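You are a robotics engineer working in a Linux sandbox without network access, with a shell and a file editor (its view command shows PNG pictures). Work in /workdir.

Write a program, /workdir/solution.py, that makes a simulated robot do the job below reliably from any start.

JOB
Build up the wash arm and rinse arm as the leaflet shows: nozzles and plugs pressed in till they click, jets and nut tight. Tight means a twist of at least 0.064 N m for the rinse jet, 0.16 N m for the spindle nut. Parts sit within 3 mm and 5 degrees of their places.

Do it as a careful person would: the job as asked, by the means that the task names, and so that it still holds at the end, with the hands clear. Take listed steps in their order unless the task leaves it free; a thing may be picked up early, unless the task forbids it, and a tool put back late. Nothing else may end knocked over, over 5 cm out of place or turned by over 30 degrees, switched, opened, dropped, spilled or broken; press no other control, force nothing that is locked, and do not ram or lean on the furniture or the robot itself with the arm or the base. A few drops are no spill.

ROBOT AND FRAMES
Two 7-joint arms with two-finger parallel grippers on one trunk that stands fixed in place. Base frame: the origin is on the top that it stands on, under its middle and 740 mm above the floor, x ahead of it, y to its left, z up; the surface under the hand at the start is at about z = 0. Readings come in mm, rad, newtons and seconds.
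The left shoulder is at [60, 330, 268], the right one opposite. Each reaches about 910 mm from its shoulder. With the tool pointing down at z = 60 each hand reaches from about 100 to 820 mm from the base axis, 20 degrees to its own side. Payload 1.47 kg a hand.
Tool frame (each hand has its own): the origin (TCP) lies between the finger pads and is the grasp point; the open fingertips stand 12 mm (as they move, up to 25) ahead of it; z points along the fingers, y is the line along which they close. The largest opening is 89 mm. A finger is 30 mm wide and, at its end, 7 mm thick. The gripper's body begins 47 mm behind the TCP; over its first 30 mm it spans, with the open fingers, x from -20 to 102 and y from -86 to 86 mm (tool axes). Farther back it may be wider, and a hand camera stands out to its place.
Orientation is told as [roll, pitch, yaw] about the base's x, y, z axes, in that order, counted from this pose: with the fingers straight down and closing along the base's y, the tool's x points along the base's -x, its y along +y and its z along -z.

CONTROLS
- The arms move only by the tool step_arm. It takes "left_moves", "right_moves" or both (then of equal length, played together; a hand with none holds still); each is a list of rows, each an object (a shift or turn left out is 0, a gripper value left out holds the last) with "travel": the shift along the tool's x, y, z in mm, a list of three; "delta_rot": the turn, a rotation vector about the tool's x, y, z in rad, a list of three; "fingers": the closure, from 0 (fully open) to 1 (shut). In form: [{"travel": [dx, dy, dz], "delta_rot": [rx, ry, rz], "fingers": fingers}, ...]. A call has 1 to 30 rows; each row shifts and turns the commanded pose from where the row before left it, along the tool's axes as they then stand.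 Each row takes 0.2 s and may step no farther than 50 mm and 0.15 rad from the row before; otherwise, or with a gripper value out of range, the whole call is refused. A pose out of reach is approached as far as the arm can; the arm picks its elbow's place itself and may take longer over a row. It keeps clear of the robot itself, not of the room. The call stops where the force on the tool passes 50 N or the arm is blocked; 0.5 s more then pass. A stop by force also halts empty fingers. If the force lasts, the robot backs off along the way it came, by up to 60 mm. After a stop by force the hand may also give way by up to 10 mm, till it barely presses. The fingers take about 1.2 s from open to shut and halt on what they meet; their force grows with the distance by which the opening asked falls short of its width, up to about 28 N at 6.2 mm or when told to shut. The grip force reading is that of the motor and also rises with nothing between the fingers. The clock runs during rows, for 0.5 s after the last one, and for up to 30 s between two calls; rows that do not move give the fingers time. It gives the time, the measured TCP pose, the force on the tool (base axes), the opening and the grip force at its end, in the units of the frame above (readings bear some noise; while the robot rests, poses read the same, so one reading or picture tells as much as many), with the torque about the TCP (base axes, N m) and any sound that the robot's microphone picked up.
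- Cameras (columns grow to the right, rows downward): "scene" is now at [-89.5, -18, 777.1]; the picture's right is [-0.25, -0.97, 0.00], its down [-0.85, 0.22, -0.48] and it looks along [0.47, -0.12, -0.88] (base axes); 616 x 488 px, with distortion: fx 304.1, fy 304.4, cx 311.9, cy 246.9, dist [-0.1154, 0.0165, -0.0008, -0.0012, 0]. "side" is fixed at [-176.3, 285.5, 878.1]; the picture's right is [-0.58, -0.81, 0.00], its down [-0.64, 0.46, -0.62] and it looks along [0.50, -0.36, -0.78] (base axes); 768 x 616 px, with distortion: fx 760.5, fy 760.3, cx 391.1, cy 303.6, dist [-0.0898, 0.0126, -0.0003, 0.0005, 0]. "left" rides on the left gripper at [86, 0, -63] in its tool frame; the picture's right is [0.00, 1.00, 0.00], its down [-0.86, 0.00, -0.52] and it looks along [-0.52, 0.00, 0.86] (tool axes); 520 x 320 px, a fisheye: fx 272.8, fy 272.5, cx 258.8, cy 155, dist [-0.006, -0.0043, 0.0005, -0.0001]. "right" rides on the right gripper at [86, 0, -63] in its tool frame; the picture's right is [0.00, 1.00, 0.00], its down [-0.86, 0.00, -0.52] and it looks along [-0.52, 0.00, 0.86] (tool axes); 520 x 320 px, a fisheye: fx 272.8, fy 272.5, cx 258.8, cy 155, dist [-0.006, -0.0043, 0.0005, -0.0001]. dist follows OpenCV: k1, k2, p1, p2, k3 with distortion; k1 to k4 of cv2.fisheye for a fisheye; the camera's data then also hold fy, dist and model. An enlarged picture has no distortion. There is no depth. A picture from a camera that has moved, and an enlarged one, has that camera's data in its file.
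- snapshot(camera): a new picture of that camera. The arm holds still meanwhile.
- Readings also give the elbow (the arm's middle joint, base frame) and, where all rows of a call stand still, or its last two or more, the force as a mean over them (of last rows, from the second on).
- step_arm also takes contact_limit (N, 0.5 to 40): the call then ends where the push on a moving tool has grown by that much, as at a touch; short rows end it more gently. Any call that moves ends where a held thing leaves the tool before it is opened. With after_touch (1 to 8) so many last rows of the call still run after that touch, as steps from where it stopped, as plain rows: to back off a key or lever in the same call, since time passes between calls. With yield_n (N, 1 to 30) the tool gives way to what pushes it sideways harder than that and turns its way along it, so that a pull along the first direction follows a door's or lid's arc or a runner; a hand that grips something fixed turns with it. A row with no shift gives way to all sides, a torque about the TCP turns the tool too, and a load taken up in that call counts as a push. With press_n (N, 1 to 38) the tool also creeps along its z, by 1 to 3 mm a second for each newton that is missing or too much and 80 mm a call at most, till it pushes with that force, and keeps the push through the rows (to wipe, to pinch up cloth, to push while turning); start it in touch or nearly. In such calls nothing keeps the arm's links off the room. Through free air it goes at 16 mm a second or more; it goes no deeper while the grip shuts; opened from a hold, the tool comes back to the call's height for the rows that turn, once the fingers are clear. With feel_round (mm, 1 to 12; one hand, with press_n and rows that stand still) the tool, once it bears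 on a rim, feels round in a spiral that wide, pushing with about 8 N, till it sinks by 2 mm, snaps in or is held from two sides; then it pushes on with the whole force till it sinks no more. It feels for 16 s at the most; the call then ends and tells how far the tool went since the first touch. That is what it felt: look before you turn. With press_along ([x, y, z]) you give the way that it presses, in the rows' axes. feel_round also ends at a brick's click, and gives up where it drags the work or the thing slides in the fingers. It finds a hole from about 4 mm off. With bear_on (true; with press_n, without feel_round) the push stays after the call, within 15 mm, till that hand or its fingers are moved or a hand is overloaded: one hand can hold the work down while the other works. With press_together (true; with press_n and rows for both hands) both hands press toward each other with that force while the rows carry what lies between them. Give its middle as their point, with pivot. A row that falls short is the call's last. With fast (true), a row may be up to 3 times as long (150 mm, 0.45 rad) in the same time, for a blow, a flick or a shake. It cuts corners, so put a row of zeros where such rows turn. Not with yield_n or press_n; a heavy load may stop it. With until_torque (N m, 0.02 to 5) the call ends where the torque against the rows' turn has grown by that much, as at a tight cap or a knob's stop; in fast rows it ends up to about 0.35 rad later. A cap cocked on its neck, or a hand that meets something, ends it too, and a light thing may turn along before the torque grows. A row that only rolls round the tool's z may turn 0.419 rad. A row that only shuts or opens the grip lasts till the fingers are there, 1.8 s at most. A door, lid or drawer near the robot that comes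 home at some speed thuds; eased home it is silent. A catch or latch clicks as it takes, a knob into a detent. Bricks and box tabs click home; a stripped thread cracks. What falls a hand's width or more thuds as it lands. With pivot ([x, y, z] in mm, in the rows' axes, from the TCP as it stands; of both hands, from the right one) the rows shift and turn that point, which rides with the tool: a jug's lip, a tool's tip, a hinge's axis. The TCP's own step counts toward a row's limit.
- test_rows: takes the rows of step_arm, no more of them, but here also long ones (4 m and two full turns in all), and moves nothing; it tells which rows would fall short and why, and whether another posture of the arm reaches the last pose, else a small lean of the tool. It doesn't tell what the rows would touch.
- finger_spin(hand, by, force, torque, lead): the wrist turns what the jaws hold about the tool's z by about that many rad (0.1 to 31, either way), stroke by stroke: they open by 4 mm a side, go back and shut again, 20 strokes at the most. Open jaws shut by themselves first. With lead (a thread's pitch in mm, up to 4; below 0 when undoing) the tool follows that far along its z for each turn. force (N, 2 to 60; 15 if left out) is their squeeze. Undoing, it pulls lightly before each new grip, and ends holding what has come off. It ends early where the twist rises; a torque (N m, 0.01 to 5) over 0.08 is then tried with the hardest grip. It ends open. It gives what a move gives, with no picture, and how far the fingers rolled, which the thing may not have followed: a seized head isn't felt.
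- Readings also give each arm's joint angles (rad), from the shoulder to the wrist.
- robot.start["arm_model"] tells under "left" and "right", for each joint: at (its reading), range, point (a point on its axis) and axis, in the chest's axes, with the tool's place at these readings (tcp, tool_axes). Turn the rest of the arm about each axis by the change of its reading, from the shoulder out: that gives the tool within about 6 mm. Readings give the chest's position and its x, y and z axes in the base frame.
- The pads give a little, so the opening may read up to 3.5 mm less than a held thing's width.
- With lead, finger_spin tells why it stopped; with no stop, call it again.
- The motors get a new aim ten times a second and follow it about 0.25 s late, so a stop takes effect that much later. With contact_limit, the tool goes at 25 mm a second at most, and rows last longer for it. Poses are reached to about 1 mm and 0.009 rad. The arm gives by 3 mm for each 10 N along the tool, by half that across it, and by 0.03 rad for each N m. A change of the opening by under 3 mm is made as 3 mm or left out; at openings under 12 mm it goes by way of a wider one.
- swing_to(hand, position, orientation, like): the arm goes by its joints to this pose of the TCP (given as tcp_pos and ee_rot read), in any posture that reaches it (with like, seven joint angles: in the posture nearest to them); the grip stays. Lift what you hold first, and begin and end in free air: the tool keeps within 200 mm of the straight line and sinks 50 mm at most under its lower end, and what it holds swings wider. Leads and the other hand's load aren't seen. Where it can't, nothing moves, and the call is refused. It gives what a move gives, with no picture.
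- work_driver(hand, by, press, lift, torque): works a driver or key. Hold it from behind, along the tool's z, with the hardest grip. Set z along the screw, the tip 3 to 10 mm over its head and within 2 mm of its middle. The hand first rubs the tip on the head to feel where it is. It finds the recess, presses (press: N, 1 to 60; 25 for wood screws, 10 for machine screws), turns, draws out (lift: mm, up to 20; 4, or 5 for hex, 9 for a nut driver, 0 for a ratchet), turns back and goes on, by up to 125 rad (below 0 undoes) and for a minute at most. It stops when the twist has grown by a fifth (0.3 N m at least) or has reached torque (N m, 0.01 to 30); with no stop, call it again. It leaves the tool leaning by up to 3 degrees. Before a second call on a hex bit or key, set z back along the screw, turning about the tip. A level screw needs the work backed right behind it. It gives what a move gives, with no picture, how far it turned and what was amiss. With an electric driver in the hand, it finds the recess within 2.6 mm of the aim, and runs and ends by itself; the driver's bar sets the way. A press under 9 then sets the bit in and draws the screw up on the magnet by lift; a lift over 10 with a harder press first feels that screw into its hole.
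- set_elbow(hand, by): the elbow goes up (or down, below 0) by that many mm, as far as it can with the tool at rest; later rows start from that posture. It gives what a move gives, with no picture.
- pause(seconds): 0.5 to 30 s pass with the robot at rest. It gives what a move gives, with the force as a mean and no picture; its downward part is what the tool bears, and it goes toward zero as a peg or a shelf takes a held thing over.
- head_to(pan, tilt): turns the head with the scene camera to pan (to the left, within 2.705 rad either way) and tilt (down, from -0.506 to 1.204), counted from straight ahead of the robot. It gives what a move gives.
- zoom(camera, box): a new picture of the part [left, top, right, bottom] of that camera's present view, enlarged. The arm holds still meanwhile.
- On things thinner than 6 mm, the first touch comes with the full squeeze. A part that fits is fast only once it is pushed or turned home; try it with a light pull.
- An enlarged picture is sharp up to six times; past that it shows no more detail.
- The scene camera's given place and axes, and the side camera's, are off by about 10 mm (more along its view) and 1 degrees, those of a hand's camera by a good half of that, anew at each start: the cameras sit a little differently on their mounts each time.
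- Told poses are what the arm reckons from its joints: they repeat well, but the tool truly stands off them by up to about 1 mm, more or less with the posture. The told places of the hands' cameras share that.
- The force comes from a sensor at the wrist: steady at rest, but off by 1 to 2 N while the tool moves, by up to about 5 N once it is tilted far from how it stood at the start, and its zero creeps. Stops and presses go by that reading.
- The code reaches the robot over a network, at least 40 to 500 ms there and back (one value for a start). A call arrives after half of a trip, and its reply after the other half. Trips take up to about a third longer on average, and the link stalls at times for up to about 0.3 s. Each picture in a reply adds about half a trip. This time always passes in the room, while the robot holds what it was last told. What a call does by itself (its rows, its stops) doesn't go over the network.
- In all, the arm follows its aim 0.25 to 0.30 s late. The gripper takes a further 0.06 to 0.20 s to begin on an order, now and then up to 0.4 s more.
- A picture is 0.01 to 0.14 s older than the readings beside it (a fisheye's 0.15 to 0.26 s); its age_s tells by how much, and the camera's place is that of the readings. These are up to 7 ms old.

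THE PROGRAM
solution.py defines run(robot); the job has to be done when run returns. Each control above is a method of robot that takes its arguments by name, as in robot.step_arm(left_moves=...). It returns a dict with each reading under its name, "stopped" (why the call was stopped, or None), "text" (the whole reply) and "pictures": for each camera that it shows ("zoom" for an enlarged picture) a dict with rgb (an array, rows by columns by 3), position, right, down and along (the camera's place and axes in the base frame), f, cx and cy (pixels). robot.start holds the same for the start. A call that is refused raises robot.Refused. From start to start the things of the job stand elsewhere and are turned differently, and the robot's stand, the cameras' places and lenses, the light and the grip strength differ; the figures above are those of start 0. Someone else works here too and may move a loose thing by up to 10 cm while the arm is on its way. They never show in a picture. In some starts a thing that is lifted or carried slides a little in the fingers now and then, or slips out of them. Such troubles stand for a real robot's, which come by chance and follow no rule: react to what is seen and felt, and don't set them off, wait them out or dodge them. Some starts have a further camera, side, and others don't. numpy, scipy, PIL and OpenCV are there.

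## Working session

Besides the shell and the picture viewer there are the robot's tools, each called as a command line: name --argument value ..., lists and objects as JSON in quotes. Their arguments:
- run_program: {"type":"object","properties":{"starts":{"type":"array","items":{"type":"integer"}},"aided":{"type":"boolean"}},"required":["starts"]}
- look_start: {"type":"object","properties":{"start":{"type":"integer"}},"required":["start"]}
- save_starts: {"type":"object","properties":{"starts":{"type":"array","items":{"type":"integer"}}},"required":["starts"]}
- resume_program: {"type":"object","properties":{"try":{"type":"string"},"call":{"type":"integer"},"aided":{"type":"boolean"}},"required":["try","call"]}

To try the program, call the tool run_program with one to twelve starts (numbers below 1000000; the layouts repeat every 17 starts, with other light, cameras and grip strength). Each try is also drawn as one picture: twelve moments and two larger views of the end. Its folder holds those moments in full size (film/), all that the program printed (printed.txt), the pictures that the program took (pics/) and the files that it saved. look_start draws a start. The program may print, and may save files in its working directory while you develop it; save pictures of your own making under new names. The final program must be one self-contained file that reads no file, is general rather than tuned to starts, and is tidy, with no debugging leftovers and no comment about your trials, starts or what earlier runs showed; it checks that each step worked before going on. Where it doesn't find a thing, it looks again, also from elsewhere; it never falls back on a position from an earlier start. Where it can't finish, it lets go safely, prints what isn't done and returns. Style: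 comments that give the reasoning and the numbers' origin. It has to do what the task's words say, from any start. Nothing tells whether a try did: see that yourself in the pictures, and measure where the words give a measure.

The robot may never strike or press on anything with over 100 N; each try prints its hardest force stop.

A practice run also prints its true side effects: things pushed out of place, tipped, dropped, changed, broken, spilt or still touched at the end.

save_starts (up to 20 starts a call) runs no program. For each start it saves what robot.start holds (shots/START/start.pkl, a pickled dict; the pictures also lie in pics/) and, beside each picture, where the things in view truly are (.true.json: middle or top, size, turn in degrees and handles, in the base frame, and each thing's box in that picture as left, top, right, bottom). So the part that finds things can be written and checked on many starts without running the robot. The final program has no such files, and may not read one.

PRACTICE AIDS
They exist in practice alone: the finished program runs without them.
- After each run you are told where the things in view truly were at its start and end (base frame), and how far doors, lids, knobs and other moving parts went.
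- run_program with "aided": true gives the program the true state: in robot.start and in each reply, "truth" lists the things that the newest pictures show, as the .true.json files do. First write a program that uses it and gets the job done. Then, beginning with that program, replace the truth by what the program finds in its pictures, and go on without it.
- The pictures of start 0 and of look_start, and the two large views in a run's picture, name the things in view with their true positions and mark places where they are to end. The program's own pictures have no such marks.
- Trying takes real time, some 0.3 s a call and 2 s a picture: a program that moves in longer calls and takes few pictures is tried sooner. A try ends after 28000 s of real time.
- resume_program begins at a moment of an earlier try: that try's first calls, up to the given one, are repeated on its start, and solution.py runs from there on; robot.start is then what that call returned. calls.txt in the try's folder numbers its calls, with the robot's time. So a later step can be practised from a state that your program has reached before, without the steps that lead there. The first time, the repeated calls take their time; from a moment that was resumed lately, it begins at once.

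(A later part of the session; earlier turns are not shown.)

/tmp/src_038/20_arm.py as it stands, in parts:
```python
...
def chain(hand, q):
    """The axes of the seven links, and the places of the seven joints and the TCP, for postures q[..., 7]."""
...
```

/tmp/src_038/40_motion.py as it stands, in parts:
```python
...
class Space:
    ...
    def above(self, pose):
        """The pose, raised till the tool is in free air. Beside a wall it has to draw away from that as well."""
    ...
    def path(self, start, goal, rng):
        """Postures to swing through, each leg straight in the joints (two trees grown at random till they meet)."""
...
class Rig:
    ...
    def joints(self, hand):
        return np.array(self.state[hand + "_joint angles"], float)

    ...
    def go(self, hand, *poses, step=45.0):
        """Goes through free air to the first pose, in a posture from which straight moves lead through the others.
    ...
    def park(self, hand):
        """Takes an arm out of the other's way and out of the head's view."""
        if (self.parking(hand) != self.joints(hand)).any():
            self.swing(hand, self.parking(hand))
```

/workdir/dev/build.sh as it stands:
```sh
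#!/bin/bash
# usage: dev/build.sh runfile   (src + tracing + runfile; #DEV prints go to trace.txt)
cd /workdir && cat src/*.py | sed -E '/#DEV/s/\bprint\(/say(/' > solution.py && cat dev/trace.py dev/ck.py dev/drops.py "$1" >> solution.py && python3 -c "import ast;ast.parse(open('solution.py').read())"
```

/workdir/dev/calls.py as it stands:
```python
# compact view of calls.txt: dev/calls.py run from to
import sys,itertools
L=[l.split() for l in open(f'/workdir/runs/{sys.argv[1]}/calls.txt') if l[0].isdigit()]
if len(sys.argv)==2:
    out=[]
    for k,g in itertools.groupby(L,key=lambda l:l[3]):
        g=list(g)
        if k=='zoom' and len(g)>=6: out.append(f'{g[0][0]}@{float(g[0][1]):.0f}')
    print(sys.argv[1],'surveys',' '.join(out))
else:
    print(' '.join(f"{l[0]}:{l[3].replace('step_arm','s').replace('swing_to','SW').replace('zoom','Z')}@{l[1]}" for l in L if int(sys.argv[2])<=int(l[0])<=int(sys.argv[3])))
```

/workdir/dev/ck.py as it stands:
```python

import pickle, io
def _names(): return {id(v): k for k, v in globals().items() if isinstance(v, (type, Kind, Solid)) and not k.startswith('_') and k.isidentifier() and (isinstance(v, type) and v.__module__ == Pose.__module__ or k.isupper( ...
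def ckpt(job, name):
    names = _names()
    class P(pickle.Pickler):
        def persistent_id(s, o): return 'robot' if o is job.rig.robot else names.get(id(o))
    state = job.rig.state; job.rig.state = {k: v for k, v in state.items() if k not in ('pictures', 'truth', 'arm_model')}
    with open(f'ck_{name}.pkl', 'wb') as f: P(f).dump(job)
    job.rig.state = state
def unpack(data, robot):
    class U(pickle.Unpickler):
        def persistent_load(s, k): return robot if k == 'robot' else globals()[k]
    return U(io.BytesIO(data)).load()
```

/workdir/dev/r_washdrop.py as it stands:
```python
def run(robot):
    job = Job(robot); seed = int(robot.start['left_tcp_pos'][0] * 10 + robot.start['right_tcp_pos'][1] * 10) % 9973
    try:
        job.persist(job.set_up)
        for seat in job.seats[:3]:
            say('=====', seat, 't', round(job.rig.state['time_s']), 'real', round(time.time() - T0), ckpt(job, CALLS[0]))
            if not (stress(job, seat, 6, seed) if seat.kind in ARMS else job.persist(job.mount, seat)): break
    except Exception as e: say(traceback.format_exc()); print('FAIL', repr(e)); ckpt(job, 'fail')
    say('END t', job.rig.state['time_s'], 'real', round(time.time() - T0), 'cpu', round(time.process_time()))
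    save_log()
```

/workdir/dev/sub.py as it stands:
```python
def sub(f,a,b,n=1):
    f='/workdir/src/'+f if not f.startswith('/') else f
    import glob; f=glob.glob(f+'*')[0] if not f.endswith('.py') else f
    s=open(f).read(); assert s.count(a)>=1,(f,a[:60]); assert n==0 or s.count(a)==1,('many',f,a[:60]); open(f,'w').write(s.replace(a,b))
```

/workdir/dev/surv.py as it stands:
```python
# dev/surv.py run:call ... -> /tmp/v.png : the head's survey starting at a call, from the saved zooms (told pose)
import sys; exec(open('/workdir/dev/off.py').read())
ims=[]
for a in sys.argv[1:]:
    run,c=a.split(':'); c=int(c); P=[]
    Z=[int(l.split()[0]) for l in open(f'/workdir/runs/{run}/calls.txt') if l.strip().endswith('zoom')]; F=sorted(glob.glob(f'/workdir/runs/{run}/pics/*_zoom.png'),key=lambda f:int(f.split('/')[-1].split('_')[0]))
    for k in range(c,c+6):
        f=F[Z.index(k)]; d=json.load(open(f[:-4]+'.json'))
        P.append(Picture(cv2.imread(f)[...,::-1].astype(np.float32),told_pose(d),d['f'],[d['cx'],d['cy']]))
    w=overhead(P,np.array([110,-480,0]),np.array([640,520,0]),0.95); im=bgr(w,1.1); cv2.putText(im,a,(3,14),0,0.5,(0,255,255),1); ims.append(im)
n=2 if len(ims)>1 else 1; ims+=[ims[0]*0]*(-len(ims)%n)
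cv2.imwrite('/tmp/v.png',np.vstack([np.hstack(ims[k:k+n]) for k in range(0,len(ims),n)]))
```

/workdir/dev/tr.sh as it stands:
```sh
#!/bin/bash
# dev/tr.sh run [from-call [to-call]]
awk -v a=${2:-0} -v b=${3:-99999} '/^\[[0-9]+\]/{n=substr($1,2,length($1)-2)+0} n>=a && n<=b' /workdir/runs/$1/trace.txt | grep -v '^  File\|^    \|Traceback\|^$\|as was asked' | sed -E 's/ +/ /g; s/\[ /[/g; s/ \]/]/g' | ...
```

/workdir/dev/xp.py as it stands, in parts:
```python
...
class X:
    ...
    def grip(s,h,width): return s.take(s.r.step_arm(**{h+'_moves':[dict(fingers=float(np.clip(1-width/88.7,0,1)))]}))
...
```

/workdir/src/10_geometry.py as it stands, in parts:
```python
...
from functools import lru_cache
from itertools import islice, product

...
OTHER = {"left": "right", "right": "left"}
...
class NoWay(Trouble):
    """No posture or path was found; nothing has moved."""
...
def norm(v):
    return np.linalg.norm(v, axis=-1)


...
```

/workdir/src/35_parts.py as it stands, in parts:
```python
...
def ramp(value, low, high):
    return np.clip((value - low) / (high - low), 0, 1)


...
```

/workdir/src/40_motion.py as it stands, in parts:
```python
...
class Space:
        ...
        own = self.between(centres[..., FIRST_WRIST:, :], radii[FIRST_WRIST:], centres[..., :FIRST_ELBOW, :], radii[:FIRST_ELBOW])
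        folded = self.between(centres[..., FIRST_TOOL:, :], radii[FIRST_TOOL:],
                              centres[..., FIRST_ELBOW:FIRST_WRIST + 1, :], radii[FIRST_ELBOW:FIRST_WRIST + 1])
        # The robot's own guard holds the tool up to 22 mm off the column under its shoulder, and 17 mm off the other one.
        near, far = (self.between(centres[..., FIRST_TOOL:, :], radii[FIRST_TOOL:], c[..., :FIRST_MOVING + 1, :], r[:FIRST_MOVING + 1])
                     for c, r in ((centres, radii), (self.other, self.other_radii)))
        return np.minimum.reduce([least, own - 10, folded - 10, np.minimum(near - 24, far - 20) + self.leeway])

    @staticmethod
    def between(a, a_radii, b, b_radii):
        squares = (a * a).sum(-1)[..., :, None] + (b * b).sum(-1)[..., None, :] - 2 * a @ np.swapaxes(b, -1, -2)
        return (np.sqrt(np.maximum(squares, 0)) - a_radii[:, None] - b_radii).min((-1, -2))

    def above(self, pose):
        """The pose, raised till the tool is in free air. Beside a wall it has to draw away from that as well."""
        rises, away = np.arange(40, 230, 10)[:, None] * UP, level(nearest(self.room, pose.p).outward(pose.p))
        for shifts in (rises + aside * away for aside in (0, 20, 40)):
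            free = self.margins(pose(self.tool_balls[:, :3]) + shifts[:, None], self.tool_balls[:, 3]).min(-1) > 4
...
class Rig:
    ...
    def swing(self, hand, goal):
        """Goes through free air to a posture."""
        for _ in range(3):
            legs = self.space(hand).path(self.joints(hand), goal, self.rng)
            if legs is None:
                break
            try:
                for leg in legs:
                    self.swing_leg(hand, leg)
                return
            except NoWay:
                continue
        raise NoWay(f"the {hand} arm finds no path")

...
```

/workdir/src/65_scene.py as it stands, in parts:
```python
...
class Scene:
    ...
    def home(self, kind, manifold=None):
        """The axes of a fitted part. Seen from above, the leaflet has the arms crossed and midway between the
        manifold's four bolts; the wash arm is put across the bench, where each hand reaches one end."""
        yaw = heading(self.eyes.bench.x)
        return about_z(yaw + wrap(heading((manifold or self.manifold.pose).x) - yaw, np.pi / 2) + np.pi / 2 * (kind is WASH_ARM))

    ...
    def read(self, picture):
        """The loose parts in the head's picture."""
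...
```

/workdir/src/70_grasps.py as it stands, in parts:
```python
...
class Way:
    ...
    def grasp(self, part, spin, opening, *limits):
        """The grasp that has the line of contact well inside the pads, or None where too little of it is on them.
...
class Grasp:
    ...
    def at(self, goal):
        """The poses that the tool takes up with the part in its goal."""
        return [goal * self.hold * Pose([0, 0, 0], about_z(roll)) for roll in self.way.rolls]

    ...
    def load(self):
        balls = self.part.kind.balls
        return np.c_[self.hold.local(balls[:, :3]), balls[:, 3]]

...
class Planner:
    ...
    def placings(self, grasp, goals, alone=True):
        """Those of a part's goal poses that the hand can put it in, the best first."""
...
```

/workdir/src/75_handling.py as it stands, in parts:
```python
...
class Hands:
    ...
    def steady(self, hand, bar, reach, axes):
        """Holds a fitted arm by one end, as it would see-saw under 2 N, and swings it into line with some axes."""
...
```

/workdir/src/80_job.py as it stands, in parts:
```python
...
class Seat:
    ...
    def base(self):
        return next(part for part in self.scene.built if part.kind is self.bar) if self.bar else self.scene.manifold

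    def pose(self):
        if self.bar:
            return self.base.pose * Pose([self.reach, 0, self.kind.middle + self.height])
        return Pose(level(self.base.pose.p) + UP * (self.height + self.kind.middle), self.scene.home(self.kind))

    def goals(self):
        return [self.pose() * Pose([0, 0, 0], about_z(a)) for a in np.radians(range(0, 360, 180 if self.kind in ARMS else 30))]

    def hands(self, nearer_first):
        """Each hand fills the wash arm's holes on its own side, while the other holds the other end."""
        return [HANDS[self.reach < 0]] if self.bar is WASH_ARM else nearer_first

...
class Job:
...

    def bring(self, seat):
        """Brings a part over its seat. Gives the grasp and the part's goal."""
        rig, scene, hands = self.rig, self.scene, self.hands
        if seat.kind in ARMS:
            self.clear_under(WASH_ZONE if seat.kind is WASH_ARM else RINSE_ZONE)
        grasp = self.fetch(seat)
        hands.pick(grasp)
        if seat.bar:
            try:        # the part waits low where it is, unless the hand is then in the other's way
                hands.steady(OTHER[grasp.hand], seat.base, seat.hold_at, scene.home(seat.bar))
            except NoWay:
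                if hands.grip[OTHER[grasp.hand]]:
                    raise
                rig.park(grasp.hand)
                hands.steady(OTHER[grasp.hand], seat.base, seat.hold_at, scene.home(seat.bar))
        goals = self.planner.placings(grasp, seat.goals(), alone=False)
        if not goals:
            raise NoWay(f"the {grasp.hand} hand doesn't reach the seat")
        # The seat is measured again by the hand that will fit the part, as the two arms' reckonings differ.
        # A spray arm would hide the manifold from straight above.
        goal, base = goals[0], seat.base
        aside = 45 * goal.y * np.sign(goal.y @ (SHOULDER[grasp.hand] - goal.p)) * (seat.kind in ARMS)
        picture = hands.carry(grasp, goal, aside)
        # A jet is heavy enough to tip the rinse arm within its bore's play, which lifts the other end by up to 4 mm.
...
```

```bash
cd /workdir; python3 - <<'E'
exec(open('/workdir/dev/sub.py').read())
sub('40','''    @staticmethod
    def branch(tree, i):''','''    def detour(self, start, legs):
        """The length of the tool's track through some postures, with what it runs high up counted twice."""
        q = np.concatenate([np.linspace(a, b, 12) for a, b in zip([start, *legs], legs)])
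        track = chain(self.hand, q)[1][:, 7]
        return norm(np.diff(track, axis=0)) @ (1 + ramp(track[1:, 2], 200, 350))

    @staticmethod
    def branch(tree, i):''')
sub('40','''        """Goes through free air to a posture."""
        for _ in range(3):
            legs = self.space(hand).path(self.joints(hand), goal, self.rng)
            if legs is None:
                break
            try:
                for leg in legs:''','''        """Goes through free air to a posture. A part is carried along the shortest and lowest of several paths."""
        for _ in range(3):
            space, start = self.space(hand), self.joints(hand)
            paths = list(takewhile(bool, (space.path(start, goal, self.rng) for _ in range(8 if len(self.load[hand]) else 1))))
            if not paths:
                break
            try:
                for leg in min(paths, key=lambda legs: space.detour(start, legs)):''')
sub('10','import islice, product','import islice, product, takewhile')
sub('80','''        if seat.bar:
            try:        # the part waits low where it is, unless the hand is then in the other's way
                hands.steady(OTHER[grasp.hand], seat.base, seat.hold_at, scene.home(seat.bar))
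            except NoWay:
                if hands.grip[OTHER[grasp.hand]]:
                    raise
                rig.park(grasp.hand)
                hands.steady(OTHER[grasp.hand], seat.base, seat.hold_at, scene.home(seat.bar))
''','''        if seat.bar:
            self.hold_base(seat, grasp)
''')
sub('80','''    def bring(self, seat):''','''    def hold_base(self, seat, grasp):
        """The other hand takes hold of the spray arm. Meanwhile the part waits low where it was picked up; if that
        is in the way, above and beyond its seat; and else high up."""
        rig, hand = self.rig, grasp.hand

        def go_ahead():
            for goal in self.planner.placings(grasp, seat.goals())[:1]:
                hover = rig.space(hand).above(goal * grasp.hold)
                rig.go(hand, hover + seat.base.pose.x * np.sign(seat.reach) * 80, hover, *grasp.at(goal))

        for make_room in (lambda: None, go_ahead, lambda: rig.park(hand)):
            try:
                make_room()
                return self.hands.steady(OTHER[hand], seat.base, seat.hold_at, self.scene.home(seat.bar))
            except NoWay:
                if self.hands.grip[OTHER[hand]]:
                    break
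        raise NoWay(f"the {OTHER[hand]} hand can't hold the {seat.bar.name}")

    def bring(self, seat):''')
E
grep -n "def bring" -A16 src/80_job.py; OMP_NUM_THREADS=1 python3 dev/mock.py 1 5 2>&1 | tail -5; dev/build.sh dev/r_washdrop.py
```

```text
209:    def bring(self, seat):
210-        """Brings a part over its seat. Gives the grasp and the part's goal."""
211-        rig, scene, hands = self.rig, self.scene, self.hands
212-        if seat.kind in ARMS:
213-            self.clear_under(WASH_ZONE if seat.kind is WASH_ARM else RINSE_ZONE)
214-        grasp = self.fetch(seat)
215-        hands.pick(grasp)
216-        if seat.bar:
217-            self.hold_base(seat, grasp)
218-        goals = self.planner.placings(grasp, seat.goals(), alone=False)
219-        if not goals:
220-            raise NoWay(f"the {grasp.hand} hand doesn't reach the seat")
221-        # The seat is measured again by the hand that will fit the part, as the two arms' reckonings differ.
222-        # A spray arm would hide the manifold from straight above.
223-        goal, base = goals[0], seat.base
224-        aside = 45 * goal.y * np.sign(goal.y @ (SHOULDER[grasp.hand] - goal.p)) * (seat.kind in ARMS)
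225-        picture = hands.carry(grasp, goal, aside)
    blocker of nozzle[164.9 300.2  18.4] t90 a-139 s1.00 : None
    blocker of nozzle[164.9 300.2  18.4] t90 a-139 s1.00 : None
    blocker of nozzle[164.9 300.2  18.4] t90 a-139 s1.00 : None
1 ok cpu 144 sim 2184 calls 857 r:sleeve0>0p0 r:nut0>0p0 l:nozzle90>90p15 l:nozzle90>0p-60 l:nozzle90>90p34 l:nozzle90>0p-56 l:nozzle90>0p30 [wash nozzle at -60 mm 47s] l:nozzle90>0p-60 [wash nozzle at -100 mm 32s] l:nozzle90>90p-30 r:nozzle90>0p-60 l:plug0>0p0 r:jet90>90p-15 l:jet90>0p-60
5 ok cpu 51 sim 1980 calls 771 r:bush0>0p0 l:nozzle0>0p0 r:nut0>0p0 l:nozzle90>0p-60 l:nozzle90>90p15 l:nozzle90>0p-56 l:nozzle90>90p-30 l:nozzle90>0p30 l:nozzle90>0p-60 l:plug0>0p0
```

run_program --starts '[1,4,8,12]' --aided true

```text
start 1: the program ran to its end; ended at 2106 s after 1398 calls; force stops 0; side effects: none; picture: runs/043_start1/film.png
truly, at the start (base frame, mm): arm manifold middle [320.0, 50.0, 77.0], turned -90.0 degrees; seal ring middle [355.0, 189.0, 12.0], turned 163.0 degrees; thrust washer middle [177.0, 189.0, 12.0], turned 176.0 degrees; wash arm middle [445.0, 150.0, 29.0], turned -90.0 degrees; bearing bush middle [207.0, -57.0, 24.0], turned -95.0 degrees; spacer sleeve middle [340.0, -75.0, 16.0], turned 90.0 degrees; rinse arm middle [132.0, 13.0, 14.0], turned 83.0 degrees; top washer middle [369.0, -207.0, 12.0], turned -127.0 degrees; wash nozzle middle [195.0, 243.0, 19.0], turned -59.0 degrees; wash nozzle middle [166.0, 375.0, 19.0], turned 46.0 degrees; wash nozzle middle [220.0, 339.0, 19.0], turned -21.0 degrees; wash nozzle middle [368.0, 420.0, 11.0], turned 158.0 degrees; wash nozzle middle [315.0, 298.0, 23.0], turned 90.0 degrees; wash nozzle middle [167.0, 302.0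, 19.0], turned -139.0 degrees; end plug middle [306.0, 405.0, 13.0], turned 135.0 degrees; end plug middle [222.0, 426.0, 13.0], turned -128.0 degrees
truly, at the end (base frame, mm): arm manifold middle [320.0, 50.0, 77.0], turned -90.0 degrees; seal ring middle [320.0, 50.0, 43.0], turned 164.0 degrees; thrust washer middle [320.0, 50.0, 52.0], turned -61.0 degrees; wash arm middle [246.0, 35.0, 32.0], turned 112.0 degrees; bearing bush middle [207.0, -57.0, 24.0], turned -95.0 degrees; spacer sleeve middle [406.0, -115.0, 16.0], turned 59.0 degrees; rinse arm middle [131.0, 13.0, 14.0], turned 83.0 degrees; top washer middle [369.0, -207.0, 12.0], turned -127.0 degrees; wash nozzle middle [13.0, 58.0, 11.0], turned -77.0 degrees; wash nozzle middle [170.0, 377.0, 19.0], turned 26.0 degrees; wash nozzle middle [224.0, 336.0, 19.0], turned -26.0 degrees; wash nozzle middle [368.0, 420.0, 11.0], turned 158.0 degrees; wash nozzle middle [315.0, 298.0, 23.0], turned 90.0 degrees; wash nozzle middle [163.0, 298.0, 19.0], turned -135.0 degrees; end plug middle [306.0, 405.0, 13.0], turned 135.0 degrees; end plug middle [222.0, 426.0, 13.0], turned -128.0 degrees
wash arm: let go for the test
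wash arm: no wash arm is to be had
wash arm: no wash arm is to be had
wash arm: no wash arm is to be had
wash arm: no wash arm is to be had
wash arm: no wash arm is to be had
wash arm: no wash arm is to be had
wash arm: no wash arm is to be had
wash arm: no wash arm is to be had
STRESS wash arm False 1

start 4: the program ran to its end; ended at 2322 s after 1454 calls; force stops 0; side effects: none; picture: runs/043_start4/film.png
truly, at the start (base frame, mm): arm manifold middle [304.0, -63.0, 77.0], turned 175.0 degrees; seal ring middle [265.0, 75.0, 12.0], turned 90.0 degrees; thrust washer middle [355.0, 75.0, 12.0], turned 90.0 degrees; wash arm middle [445.0, 50.0, 29.0], turned -90.0 degrees; bearing bush middle [195.0, 79.0, 24.0], turned -104.0 degrees; spacer sleeve middle [340.0, -175.0, 16.0], turned 90.0 degrees; rinse arm middle [190.0, -130.0, 25.0], turned -90.0 degrees; top washer middle [255.0, -206.0, 12.0], turned -107.0 degrees; wash nozzle middle [260.0, 250.0, 23.0], turned 90.0 degrees; wash nozzle middle [329.0, 310.0, 11.0], turned 118.0 degrees; wash nozzle middle [247.0, 322.0, 11.0], turned -173.0 degrees; wash nozzle middle [193.0, 317.0, 11.0], turned -24.0 degrees; wash nozzle middle [203.0, 140.0, 19.0], turned 161.0 degrees; wash nozzle middle [280.0, 320.0, 10.0], turned 119.0 degrees; end plug middle [383.0, 339.0, 13.0], turned 105.0 degrees; end plug middle [188.0, 227.0, 21.0], turned 34.0 degrees
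truly, at the end (base frame, mm): arm manifold middle [304.0, -63.0, 77.0], turned 175.0 degrees; seal ring middle [304.0, -63.0, 43.0], turned 117.0 degrees; thrust washer middle [305.0, -63.0, 52.0], turned 85.0 degrees; wash arm middle [256.0, -58.0, 50.0], turned -94.0 degrees; bearing bush middle [195.0, 79.0, 24.0], turned -104.0 degrees; spacer sleeve middle [451.0, -320.0, 16.0], turned 79.0 degrees; rinse arm middle [190.0, -130.0, 25.0], turned -90.0 degrees; top washer middle [375.0, -170.0, 12.0], turned 176.0 degrees; wash nozzle middle [260.0, 250.0, 23.0], turned 90.0 degrees; wash nozzle middle [329.0, 310.0, 11.0], turned 118.0 degrees; wash nozzle middle [247.0, 322.0, 11.0], turned -173.0 degrees; wash nozzle middle [193.0, 317.0, 11.0], turned -24.0 degrees; wash nozzle middle [199.0, 137.0, 19.0], turned -143.0 degrees; wash nozzle middle [280.0, 320.0, 10.0], turned 119.0 degrees; end plug middle [383.0, 339.0, 13.0], turned 105.0 degrees; end plug middle [188.0, 227.0, 21.0], turned 34.0 degrees
wash arm: let go for the test
wash arm: no wash arm is to be had
wash arm: no wash arm is to be had
wash arm: no wash arm is to be had
wash arm: no wash arm is to be had
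wash arm: no wash arm is to be had
wash arm: no wash arm is to be had
wash arm: no wash arm is to be had
wash arm: no wash arm is to be had
STRESS wash arm False 1

start 8: the program ran to its end; ended at 2015 s after 1326 calls; force stops 0; side effects: none; picture: runs/043_start8/film.png
truly, at the start (base frame, mm): arm manifold middle [370.0, 0.0, 77.0], turned -90.0 degrees; seal ring middle [315.0, 125.0, 12.0], turned 90.0 degrees; thrust washer middle [405.0, 125.0, 12.0], turned 90.0 degrees; wash arm middle [495.0, 100.0, 29.0], turned -90.0 degrees; bearing bush middle [442.0, -145.0, 24.0], turned 123.0 degrees; spacer sleeve middle [390.0, -125.0, 16.0], turned 90.0 degrees; rinse arm middle [226.0, 6.0, 24.0], turned 86.0 degrees; top washer middle [351.0, -182.0, 12.0], turned 163.0 degrees; wash nozzle middle [267.0, 384.0, 11.0], turned -148.0 degrees; wash nozzle middle [366.0, 392.0, 11.0], turned -123.0 degrees; wash nozzle middle [324.0, 336.0, 18.0], turned 40.0 degrees; wash nozzle middle [274.0, 232.0, 19.0], turned 25.0 degrees; wash nozzle middle [419.0, 365.0, 11.0], turned -56.0 degrees; wash nozzle middle [221.0, 196.0, 19.0], turned -1.0 degrees; end plug middle [251.0, 288.0, 21.0], turned -167.0 degrees; end plug middle [420.0, 248.0, 23.0], turned 90.0 degrees
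truly, at the end (base frame, mm): arm manifold middle [370.0, 0.0, 77.0], turned -90.0 degrees; seal ring middle [370.0, 0.0, 43.0], turned 121.0 degrees; thrust washer middle [371.0, 0.0, 52.0], turned 91.0 degrees; wash arm middle [507.0, 65.0, 23.0], turned -90.0 degrees; bearing bush middle [437.0, -141.0, 22.0], turned 122.0 degrees; spacer sleeve middle [291.0, -106.0, 16.0], turned 54.0 degrees; rinse arm middle [226.0, 6.0, 24.0], turned 86.0 degrees; top washer middle [501.0, -212.0, 12.0], turned 137.0 degrees; wash nozzle middle [267.0, 384.0, 11.0], turned -148.0 degrees; wash nozzle middle [366.0, 392.0, 11.0], turned -123.0 degrees; wash nozzle middle [324.0, 336.0, 19.0], turned 40.0 degrees; wash nozzle middle [274.0, 232.0, 19.0], turned 25.0 degrees; wash nozzle middle [419.0, 365.0, 11.0], turned -56.0 degrees; wash nozzle middle [221.0, 196.0, 19.0], turned -1.0 degrees; end plug middle [251.0, 288.0, 21.0], turned -167.0 degrees; end plug middle [420.0, 249.0, 23.0], turned 89.0 degrees
wash arm: let go for the test
wash arm: no wash arm is to be had
wash arm: no wash arm is to be had
wash arm: no wash arm is to be had
wash arm: the wash arm isn't where it should be
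wash arm: no wash arm is to be had
wash arm: no wash arm is to be had
wash arm: no wash arm is to be had
wash arm: no wash arm is to be had
STRESS wash arm False 1

start 12: the program ran to its end; ended at 2026 s after 1318 calls; force stops 0; side effects: none; picture: runs/043_start12/film.png
truly, at the start (base frame, mm): arm manifold middle [370.0, 50.0, 77.0], turned -90.0 degrees; seal ring middle [270.0, 186.0, 12.0], turned -79.0 degrees; thrust washer middle [405.0, 175.0, 12.0], turned 90.0 degrees; wash arm middle [495.0, 150.0, 29.0], turned -90.0 degrees; bearing bush middle [402.0, -69.0, 24.0], turned -138.0 degrees; spacer sleeve middle [179.0, 6.0, 8.0], turned -131.0 degrees; rinse arm middle [240.0, -30.0, 25.0], turned -90.0 degrees; top washer middle [340.0, -364.0, 4.0], turned -4.0 degrees; wash nozzle middle [285.0, 377.0, 18.0], turned -7.0 degrees; wash nozzle middle [184.0, 242.0, 10.0], turned 127.0 degrees; wash nozzle middle [310.0, 246.0, 23.0], turned 90.0 degrees; wash nozzle middle [261.0, 323.0, 18.0], turned 72.0 degrees; wash nozzle middle [244.0, 256.0, 19.0], turned 163.0 degrees; wash nozzle middle [427.0, 385.0, 18.0], turned -150.0 degrees; end plug middle [432.0, 445.0, 13.0], turned -119.0 degrees; end plug middle [240.0, 389.0, 21.0], turned 63.0 degrees
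truly, at the end (base frame, mm): arm manifold middle [370.0, 50.0, 77.0], turned -90.0 degrees; seal ring middle [370.0, 50.0, 43.0], turned -112.0 degrees; thrust washer middle [371.0, 50.0, 52.0], turned 93.0 degrees; wash arm middle [374.0, 183.0, 21.0], turned -166.0 degrees; bearing bush middle [469.0, -235.0, 24.0], turned 163.0 degrees; spacer sleeve middle [179.0, 6.0, 8.0], turned -131.0 degrees; rinse arm middle [235.0, -29.0, 25.0], turned -86.0 degrees; top washer middle [340.0, -364.0, 4.0], turned -4.0 degrees; wash nozzle middle [286.0, 377.0, 18.0], turned -9.0 degrees; wash nozzle middle [184.0, 242.0, 10.0], turned 127.0 degrees; wash nozzle middle [277.0, 208.0, 21.0], turned -80.0 degrees; wash nozzle middle [261.0, 323.0, 19.0], turned 72.0 degrees; wash nozzle middle [275.0, 247.0, 19.0], turned -149.0 degrees; wash nozzle middle [427.0, 385.0, 18.0], turned -150.0 degrees; end plug middle [432.0, 445.0, 13.0], turned -119.0 degrees; end plug middle [240.0, 389.0, 21.0], turned 63.0 degrees
wash arm: let go for the test
wash arm: no wash arm is to be had
wash arm: no wash arm is to be had
wash arm: no wash arm is to be had
wash arm: no wash arm is to be had
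wash arm: no wash arm is to be had
wash arm: no wash arm is to be had
wash arm: the wash arm isn't where it should be
wash arm: the wash arm isn't where it should be
STRESS wash arm False 1
```

```bash
cd /workdir; for d in runs/043_*; do echo "== $d"; grep "DROP\|DRAGGED\|STRESS\|TROUBLE\|END\|Traceback" $d/trace.txt | grep -v "let go for the test" | sed -E 's/ +/ /g' | cut -c1-150; done
```

```text
== runs/043_start1
[255] DROP 0.87 [-18.3 30.41 203.54] -65 -> [([246.0, 35.0, 32.0], 112.0, 157, [7.0, 56.0])]
[399] TROUBLE wash arm Trouble('no wash arm is to be had') None 
[547] TROUBLE wash arm Trouble('no wash arm is to be had') None 
[683] TROUBLE wash arm Trouble('no wash arm is to be had') None 
[824] TROUBLE wash arm Trouble('no wash arm is to be had') None 
[965] TROUBLE wash arm Trouble('no wash arm is to be had') None 
[1105] TROUBLE wash arm Trouble('no wash arm is to be had') None 
[1246] TROUBLE wash arm Trouble('no wash arm is to be had') None 
[1374] TROUBLE wash arm Trouble('no wash arm is to be had') None 
[1398] STRESS wash arm FAILED drops 1
[1398] END t 2105.7 real 1691 cpu 320
== runs/043_start12
[265] DROP 0.36 [ 82.23 59.05 203.14] 25 -> [([374.0, 183.0, 21.0], -166.0, 180, [8.0, 34.0])]
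[442] TROUBLE wash arm Trouble('no wash arm is to be had') None 
[599] TROUBLE wash arm Trouble('no wash arm is to be had') None 
[751] TROUBLE wash arm Trouble('no wash arm is to be had') None 
[891] TROUBLE wash arm Trouble('no wash arm is to be had') None 
[1031] TROUBLE wash arm Trouble('no wash arm is to be had') None 
[1208] TROUBLE wash arm Trouble('no wash arm is to be had') None 
[1255] TROUBLE wash arm Trouble("the wash arm isn't where it should be") None 
[1291] TROUBLE wash arm Trouble("the wash arm isn't where it should be") None 
[1318] STRESS wash arm FAILED drops 1
[1318] END t 2025.9 real 1710 cpu 393
== runs/043_start4
[243] DROP 1 [-44.34 3.64 203.73] 85 -> [([256.0, -58.0, 50.0], -94.0, 41, [20.0, 80.0])]
[390] TROUBLE wash arm Trouble('no wash arm is to be had') None 
[539] TROUBLE wash arm Trouble('no wash arm is to be had') None 
[688] TROUBLE wash arm Trouble('no wash arm is to be had') None 
[837] TROUBLE wash arm Trouble('no wash arm is to be had') None 
[985] TROUBLE wash arm Trouble('no wash arm is to be had') None 
[1134] TROUBLE wash arm Trouble('no wash arm is to be had') None 
[1283] TROUBLE wash arm Trouble('no wash arm is to be had') None 
[1432] TROUBLE wash arm Trouble('no wash arm is to be had') None 
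[1454] STRESS wash arm FAILED drops 1
[1454] END t 2321.0 real 1819 cpu 335
== runs/043_start8
[236] DROP 0.25 [ 73.95 63.04 202.34] 90 -> [([507.0, 65.0, 23.0], -90.0, 180, [10.0, 36.0])]
[375] TROUBLE wash arm Trouble('no wash arm is to be had') None 
[517] TROUBLE wash arm Trouble('no wash arm is to be had') None 
[649] TROUBLE wash arm Trouble('no wash arm is to be had') None 
[713] TROUBLE wash arm Trouble("the wash arm isn't where it should be") None 
[886] TROUBLE wash arm Trouble('no wash arm is to be had') None 
[1035] TROUBLE wash arm Trouble('no wash arm is to be had') None 
[1181] TROUBLE wash arm Trouble('no wash arm is to be had') None 
[1304] TROUBLE wash arm Trouble('no wash arm is to be had') None 
[1326] STRESS wash arm FAILED drops 1
[1326] END t 2014.4 real 1684 cpu 398
```

```bash
cd /workdir; for d in 043_start1 043_start4 043_start8 043_start12; do python3 dev/calls.py $d | cut -c1-150; done; W=150 dev/tr.sh 043_start8 236 290 | head -20
```

```text
043_start1 surveys 54@77 263@402 286@434 402@608 428@649 551@833 571@860 686@1032 712@1073 827@1243 853@1283 968@1452 994@1495 1108@1667 1134@1708 124
043_start4 surveys 51@77 58@82 250@414 275@452 395@640 421@678 544@877 570@915 693@1116 719@1153 842@1353 871@1401 990@1594 1016@1634 1139@1827 1165@1
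043_start8 surveys 54@73 61@77 242@365 261@389 380@565 399@592 522@791 541@818 654@1004 683@1052 720@1106 751@1155 891@1393 924@1442 1040@1607 1059@16
043_start12 surveys 54@74 271@410 296@444 445@707 471@744 603@961 634@1006 755@1190 780@1224 895@1401 920@1433 1036@1607 1070@1657 1213@1893 1239@1926
[236] DROP 0.25 [73.95 63.04 202.34] 90 -> [([507.0, 65.0, 23.0], -90.0, 180, [10.0, 36.0])]
[236] TROUBLE wash arm Dropped('let go for the test') None 
[247] refit manifold[369.4 -0.1 -0.] t0 a0 s0.82? by [0.17 -0.38 0.] [-0.01 -0.03 0.04] 0.83 pic -1
[247] survey manifold[369.5 -0.3 -0.] t0 a1 s0.82? [rinse[224.5 4.8 24.7] t2 a86 s0.86?, spacer[290.8 -105. 16.] t0 a-37 s0.93, nozzle[267.7 383.8 10.
[253] refit manifold[369.5 -0.3 -0.] t0 a1 s0.82 by [0.83 0.42 -0.] [-0.1 -0.07 -0.5] 0.79 pic 56
[259] on seat? [0.56 -0.98 77.63] wash[370.5 -1. 146.6] t1 a90 s0.23? True pic 58
[266] refit manifold[369.9 -0. -0.] t0 a0 s0.82 by [-0.36 -0.43 0.] [-0. -0.03 0.17] 0.82 pic -1
[266] survey manifold[369.8 -0.3 -0.] t0 a0 s0.82 [rinse[224.5 4.8 24.5] t2 a86 s0.87?, spacer[290.8 -105. 16.] t0 a-37 s0.93, top[500.6 -210.4 12.] t
[272] refit rinse[224.5 4.8 24.5] t2 a86 s0.87? by [0.99 0.78 -0.96] [1.53 0.02 0.22] 0.72 pic 66
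[275] sweep [469.64 99.79 15.] []
[278] sweep [299.65 99.28 15.] []
[281] sweep [129.65 98.77 15.] []
[286] sweep [470.24 -100.21 15.] []
[289] sweep [300.24 -100.72 15.] []
```

```bash
cd /workdir && wc -l src/*.py && ls dev && cat dev/final.sh dev/build.sh
```

```text
    10 src/00_head.py
   202 src/10_geometry.py
   146 src/20_arm.py
    19 src/30_bench.py
   207 src/35_parts.py
   349 src/40_motion.py
   332 src/50_vision.py
   170 src/60_looking.py
   234 src/65_scene.py
   362 src/70_grasps.py
   339 src/75_handling.py
   354 src/80_job.py
     4 src/90_main.py
  2728 total
base0.py
build.sh
cal0.py
calls.py
cam.py
ck.py
cover.py
dims.py
drops.py
ev.py
final.sh
kin.py
mock.py
mos.py
mount0.pkl
off.py
pics.py
r_full.py
r_short.py
r_simple.py
r_washdrop.py
rect.py
resume.sh
show.py
snaps.py
sub.py
surv.py
t.sh
tr.sh
trace.py
v0.py
wall.py
where.py
xp.py
xq.py
#!/bin/bash
# the tidy program: src without the #DEV lines
cd /workdir && python3 - <<'P'
import glob,re,ast
s=''.join(l for f in sorted(glob.glob('src/*.py')) for l in open(f) if '#DEV' not in l)
s=re.sub(r'\n{4,}','\n\n\n',s)
s=re.sub(r'\n+(# -{20,})',r'\n\n\n\1',s).rstrip('\n')+'\n'
ast.parse(s); open('solution.py','w').write(s)
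P
#!/bin/bash
# usage: dev/build.sh runfile   (src + tracing + runfile; #DEV prints go to trace.txt)
cd /workdir && cat src/*.py | sed -E '/#DEV/s/\bprint\(/say(/' > solution.py && cat dev/trace.py dev/ck.py dev/drops.py "$1" >> solution.py && python3 -c "import ast;ast.parse(open('solution.py').read())"
```

```bash
cd /workdir && python3 dev/surv.py 043_start1:263 043_start4:250 043_start8:242 043_start12:271; ls runs | tail -20
```

```text
038_start69
038_start70
038_start72
038_start74
038_start75
038_start77
038_start79
038_start80
038_start82
038_start83
038_start84
039_start2
039_start5
040_start2
041_start2
042_start2
043_start1
043_start12
043_start4
043_start8
```

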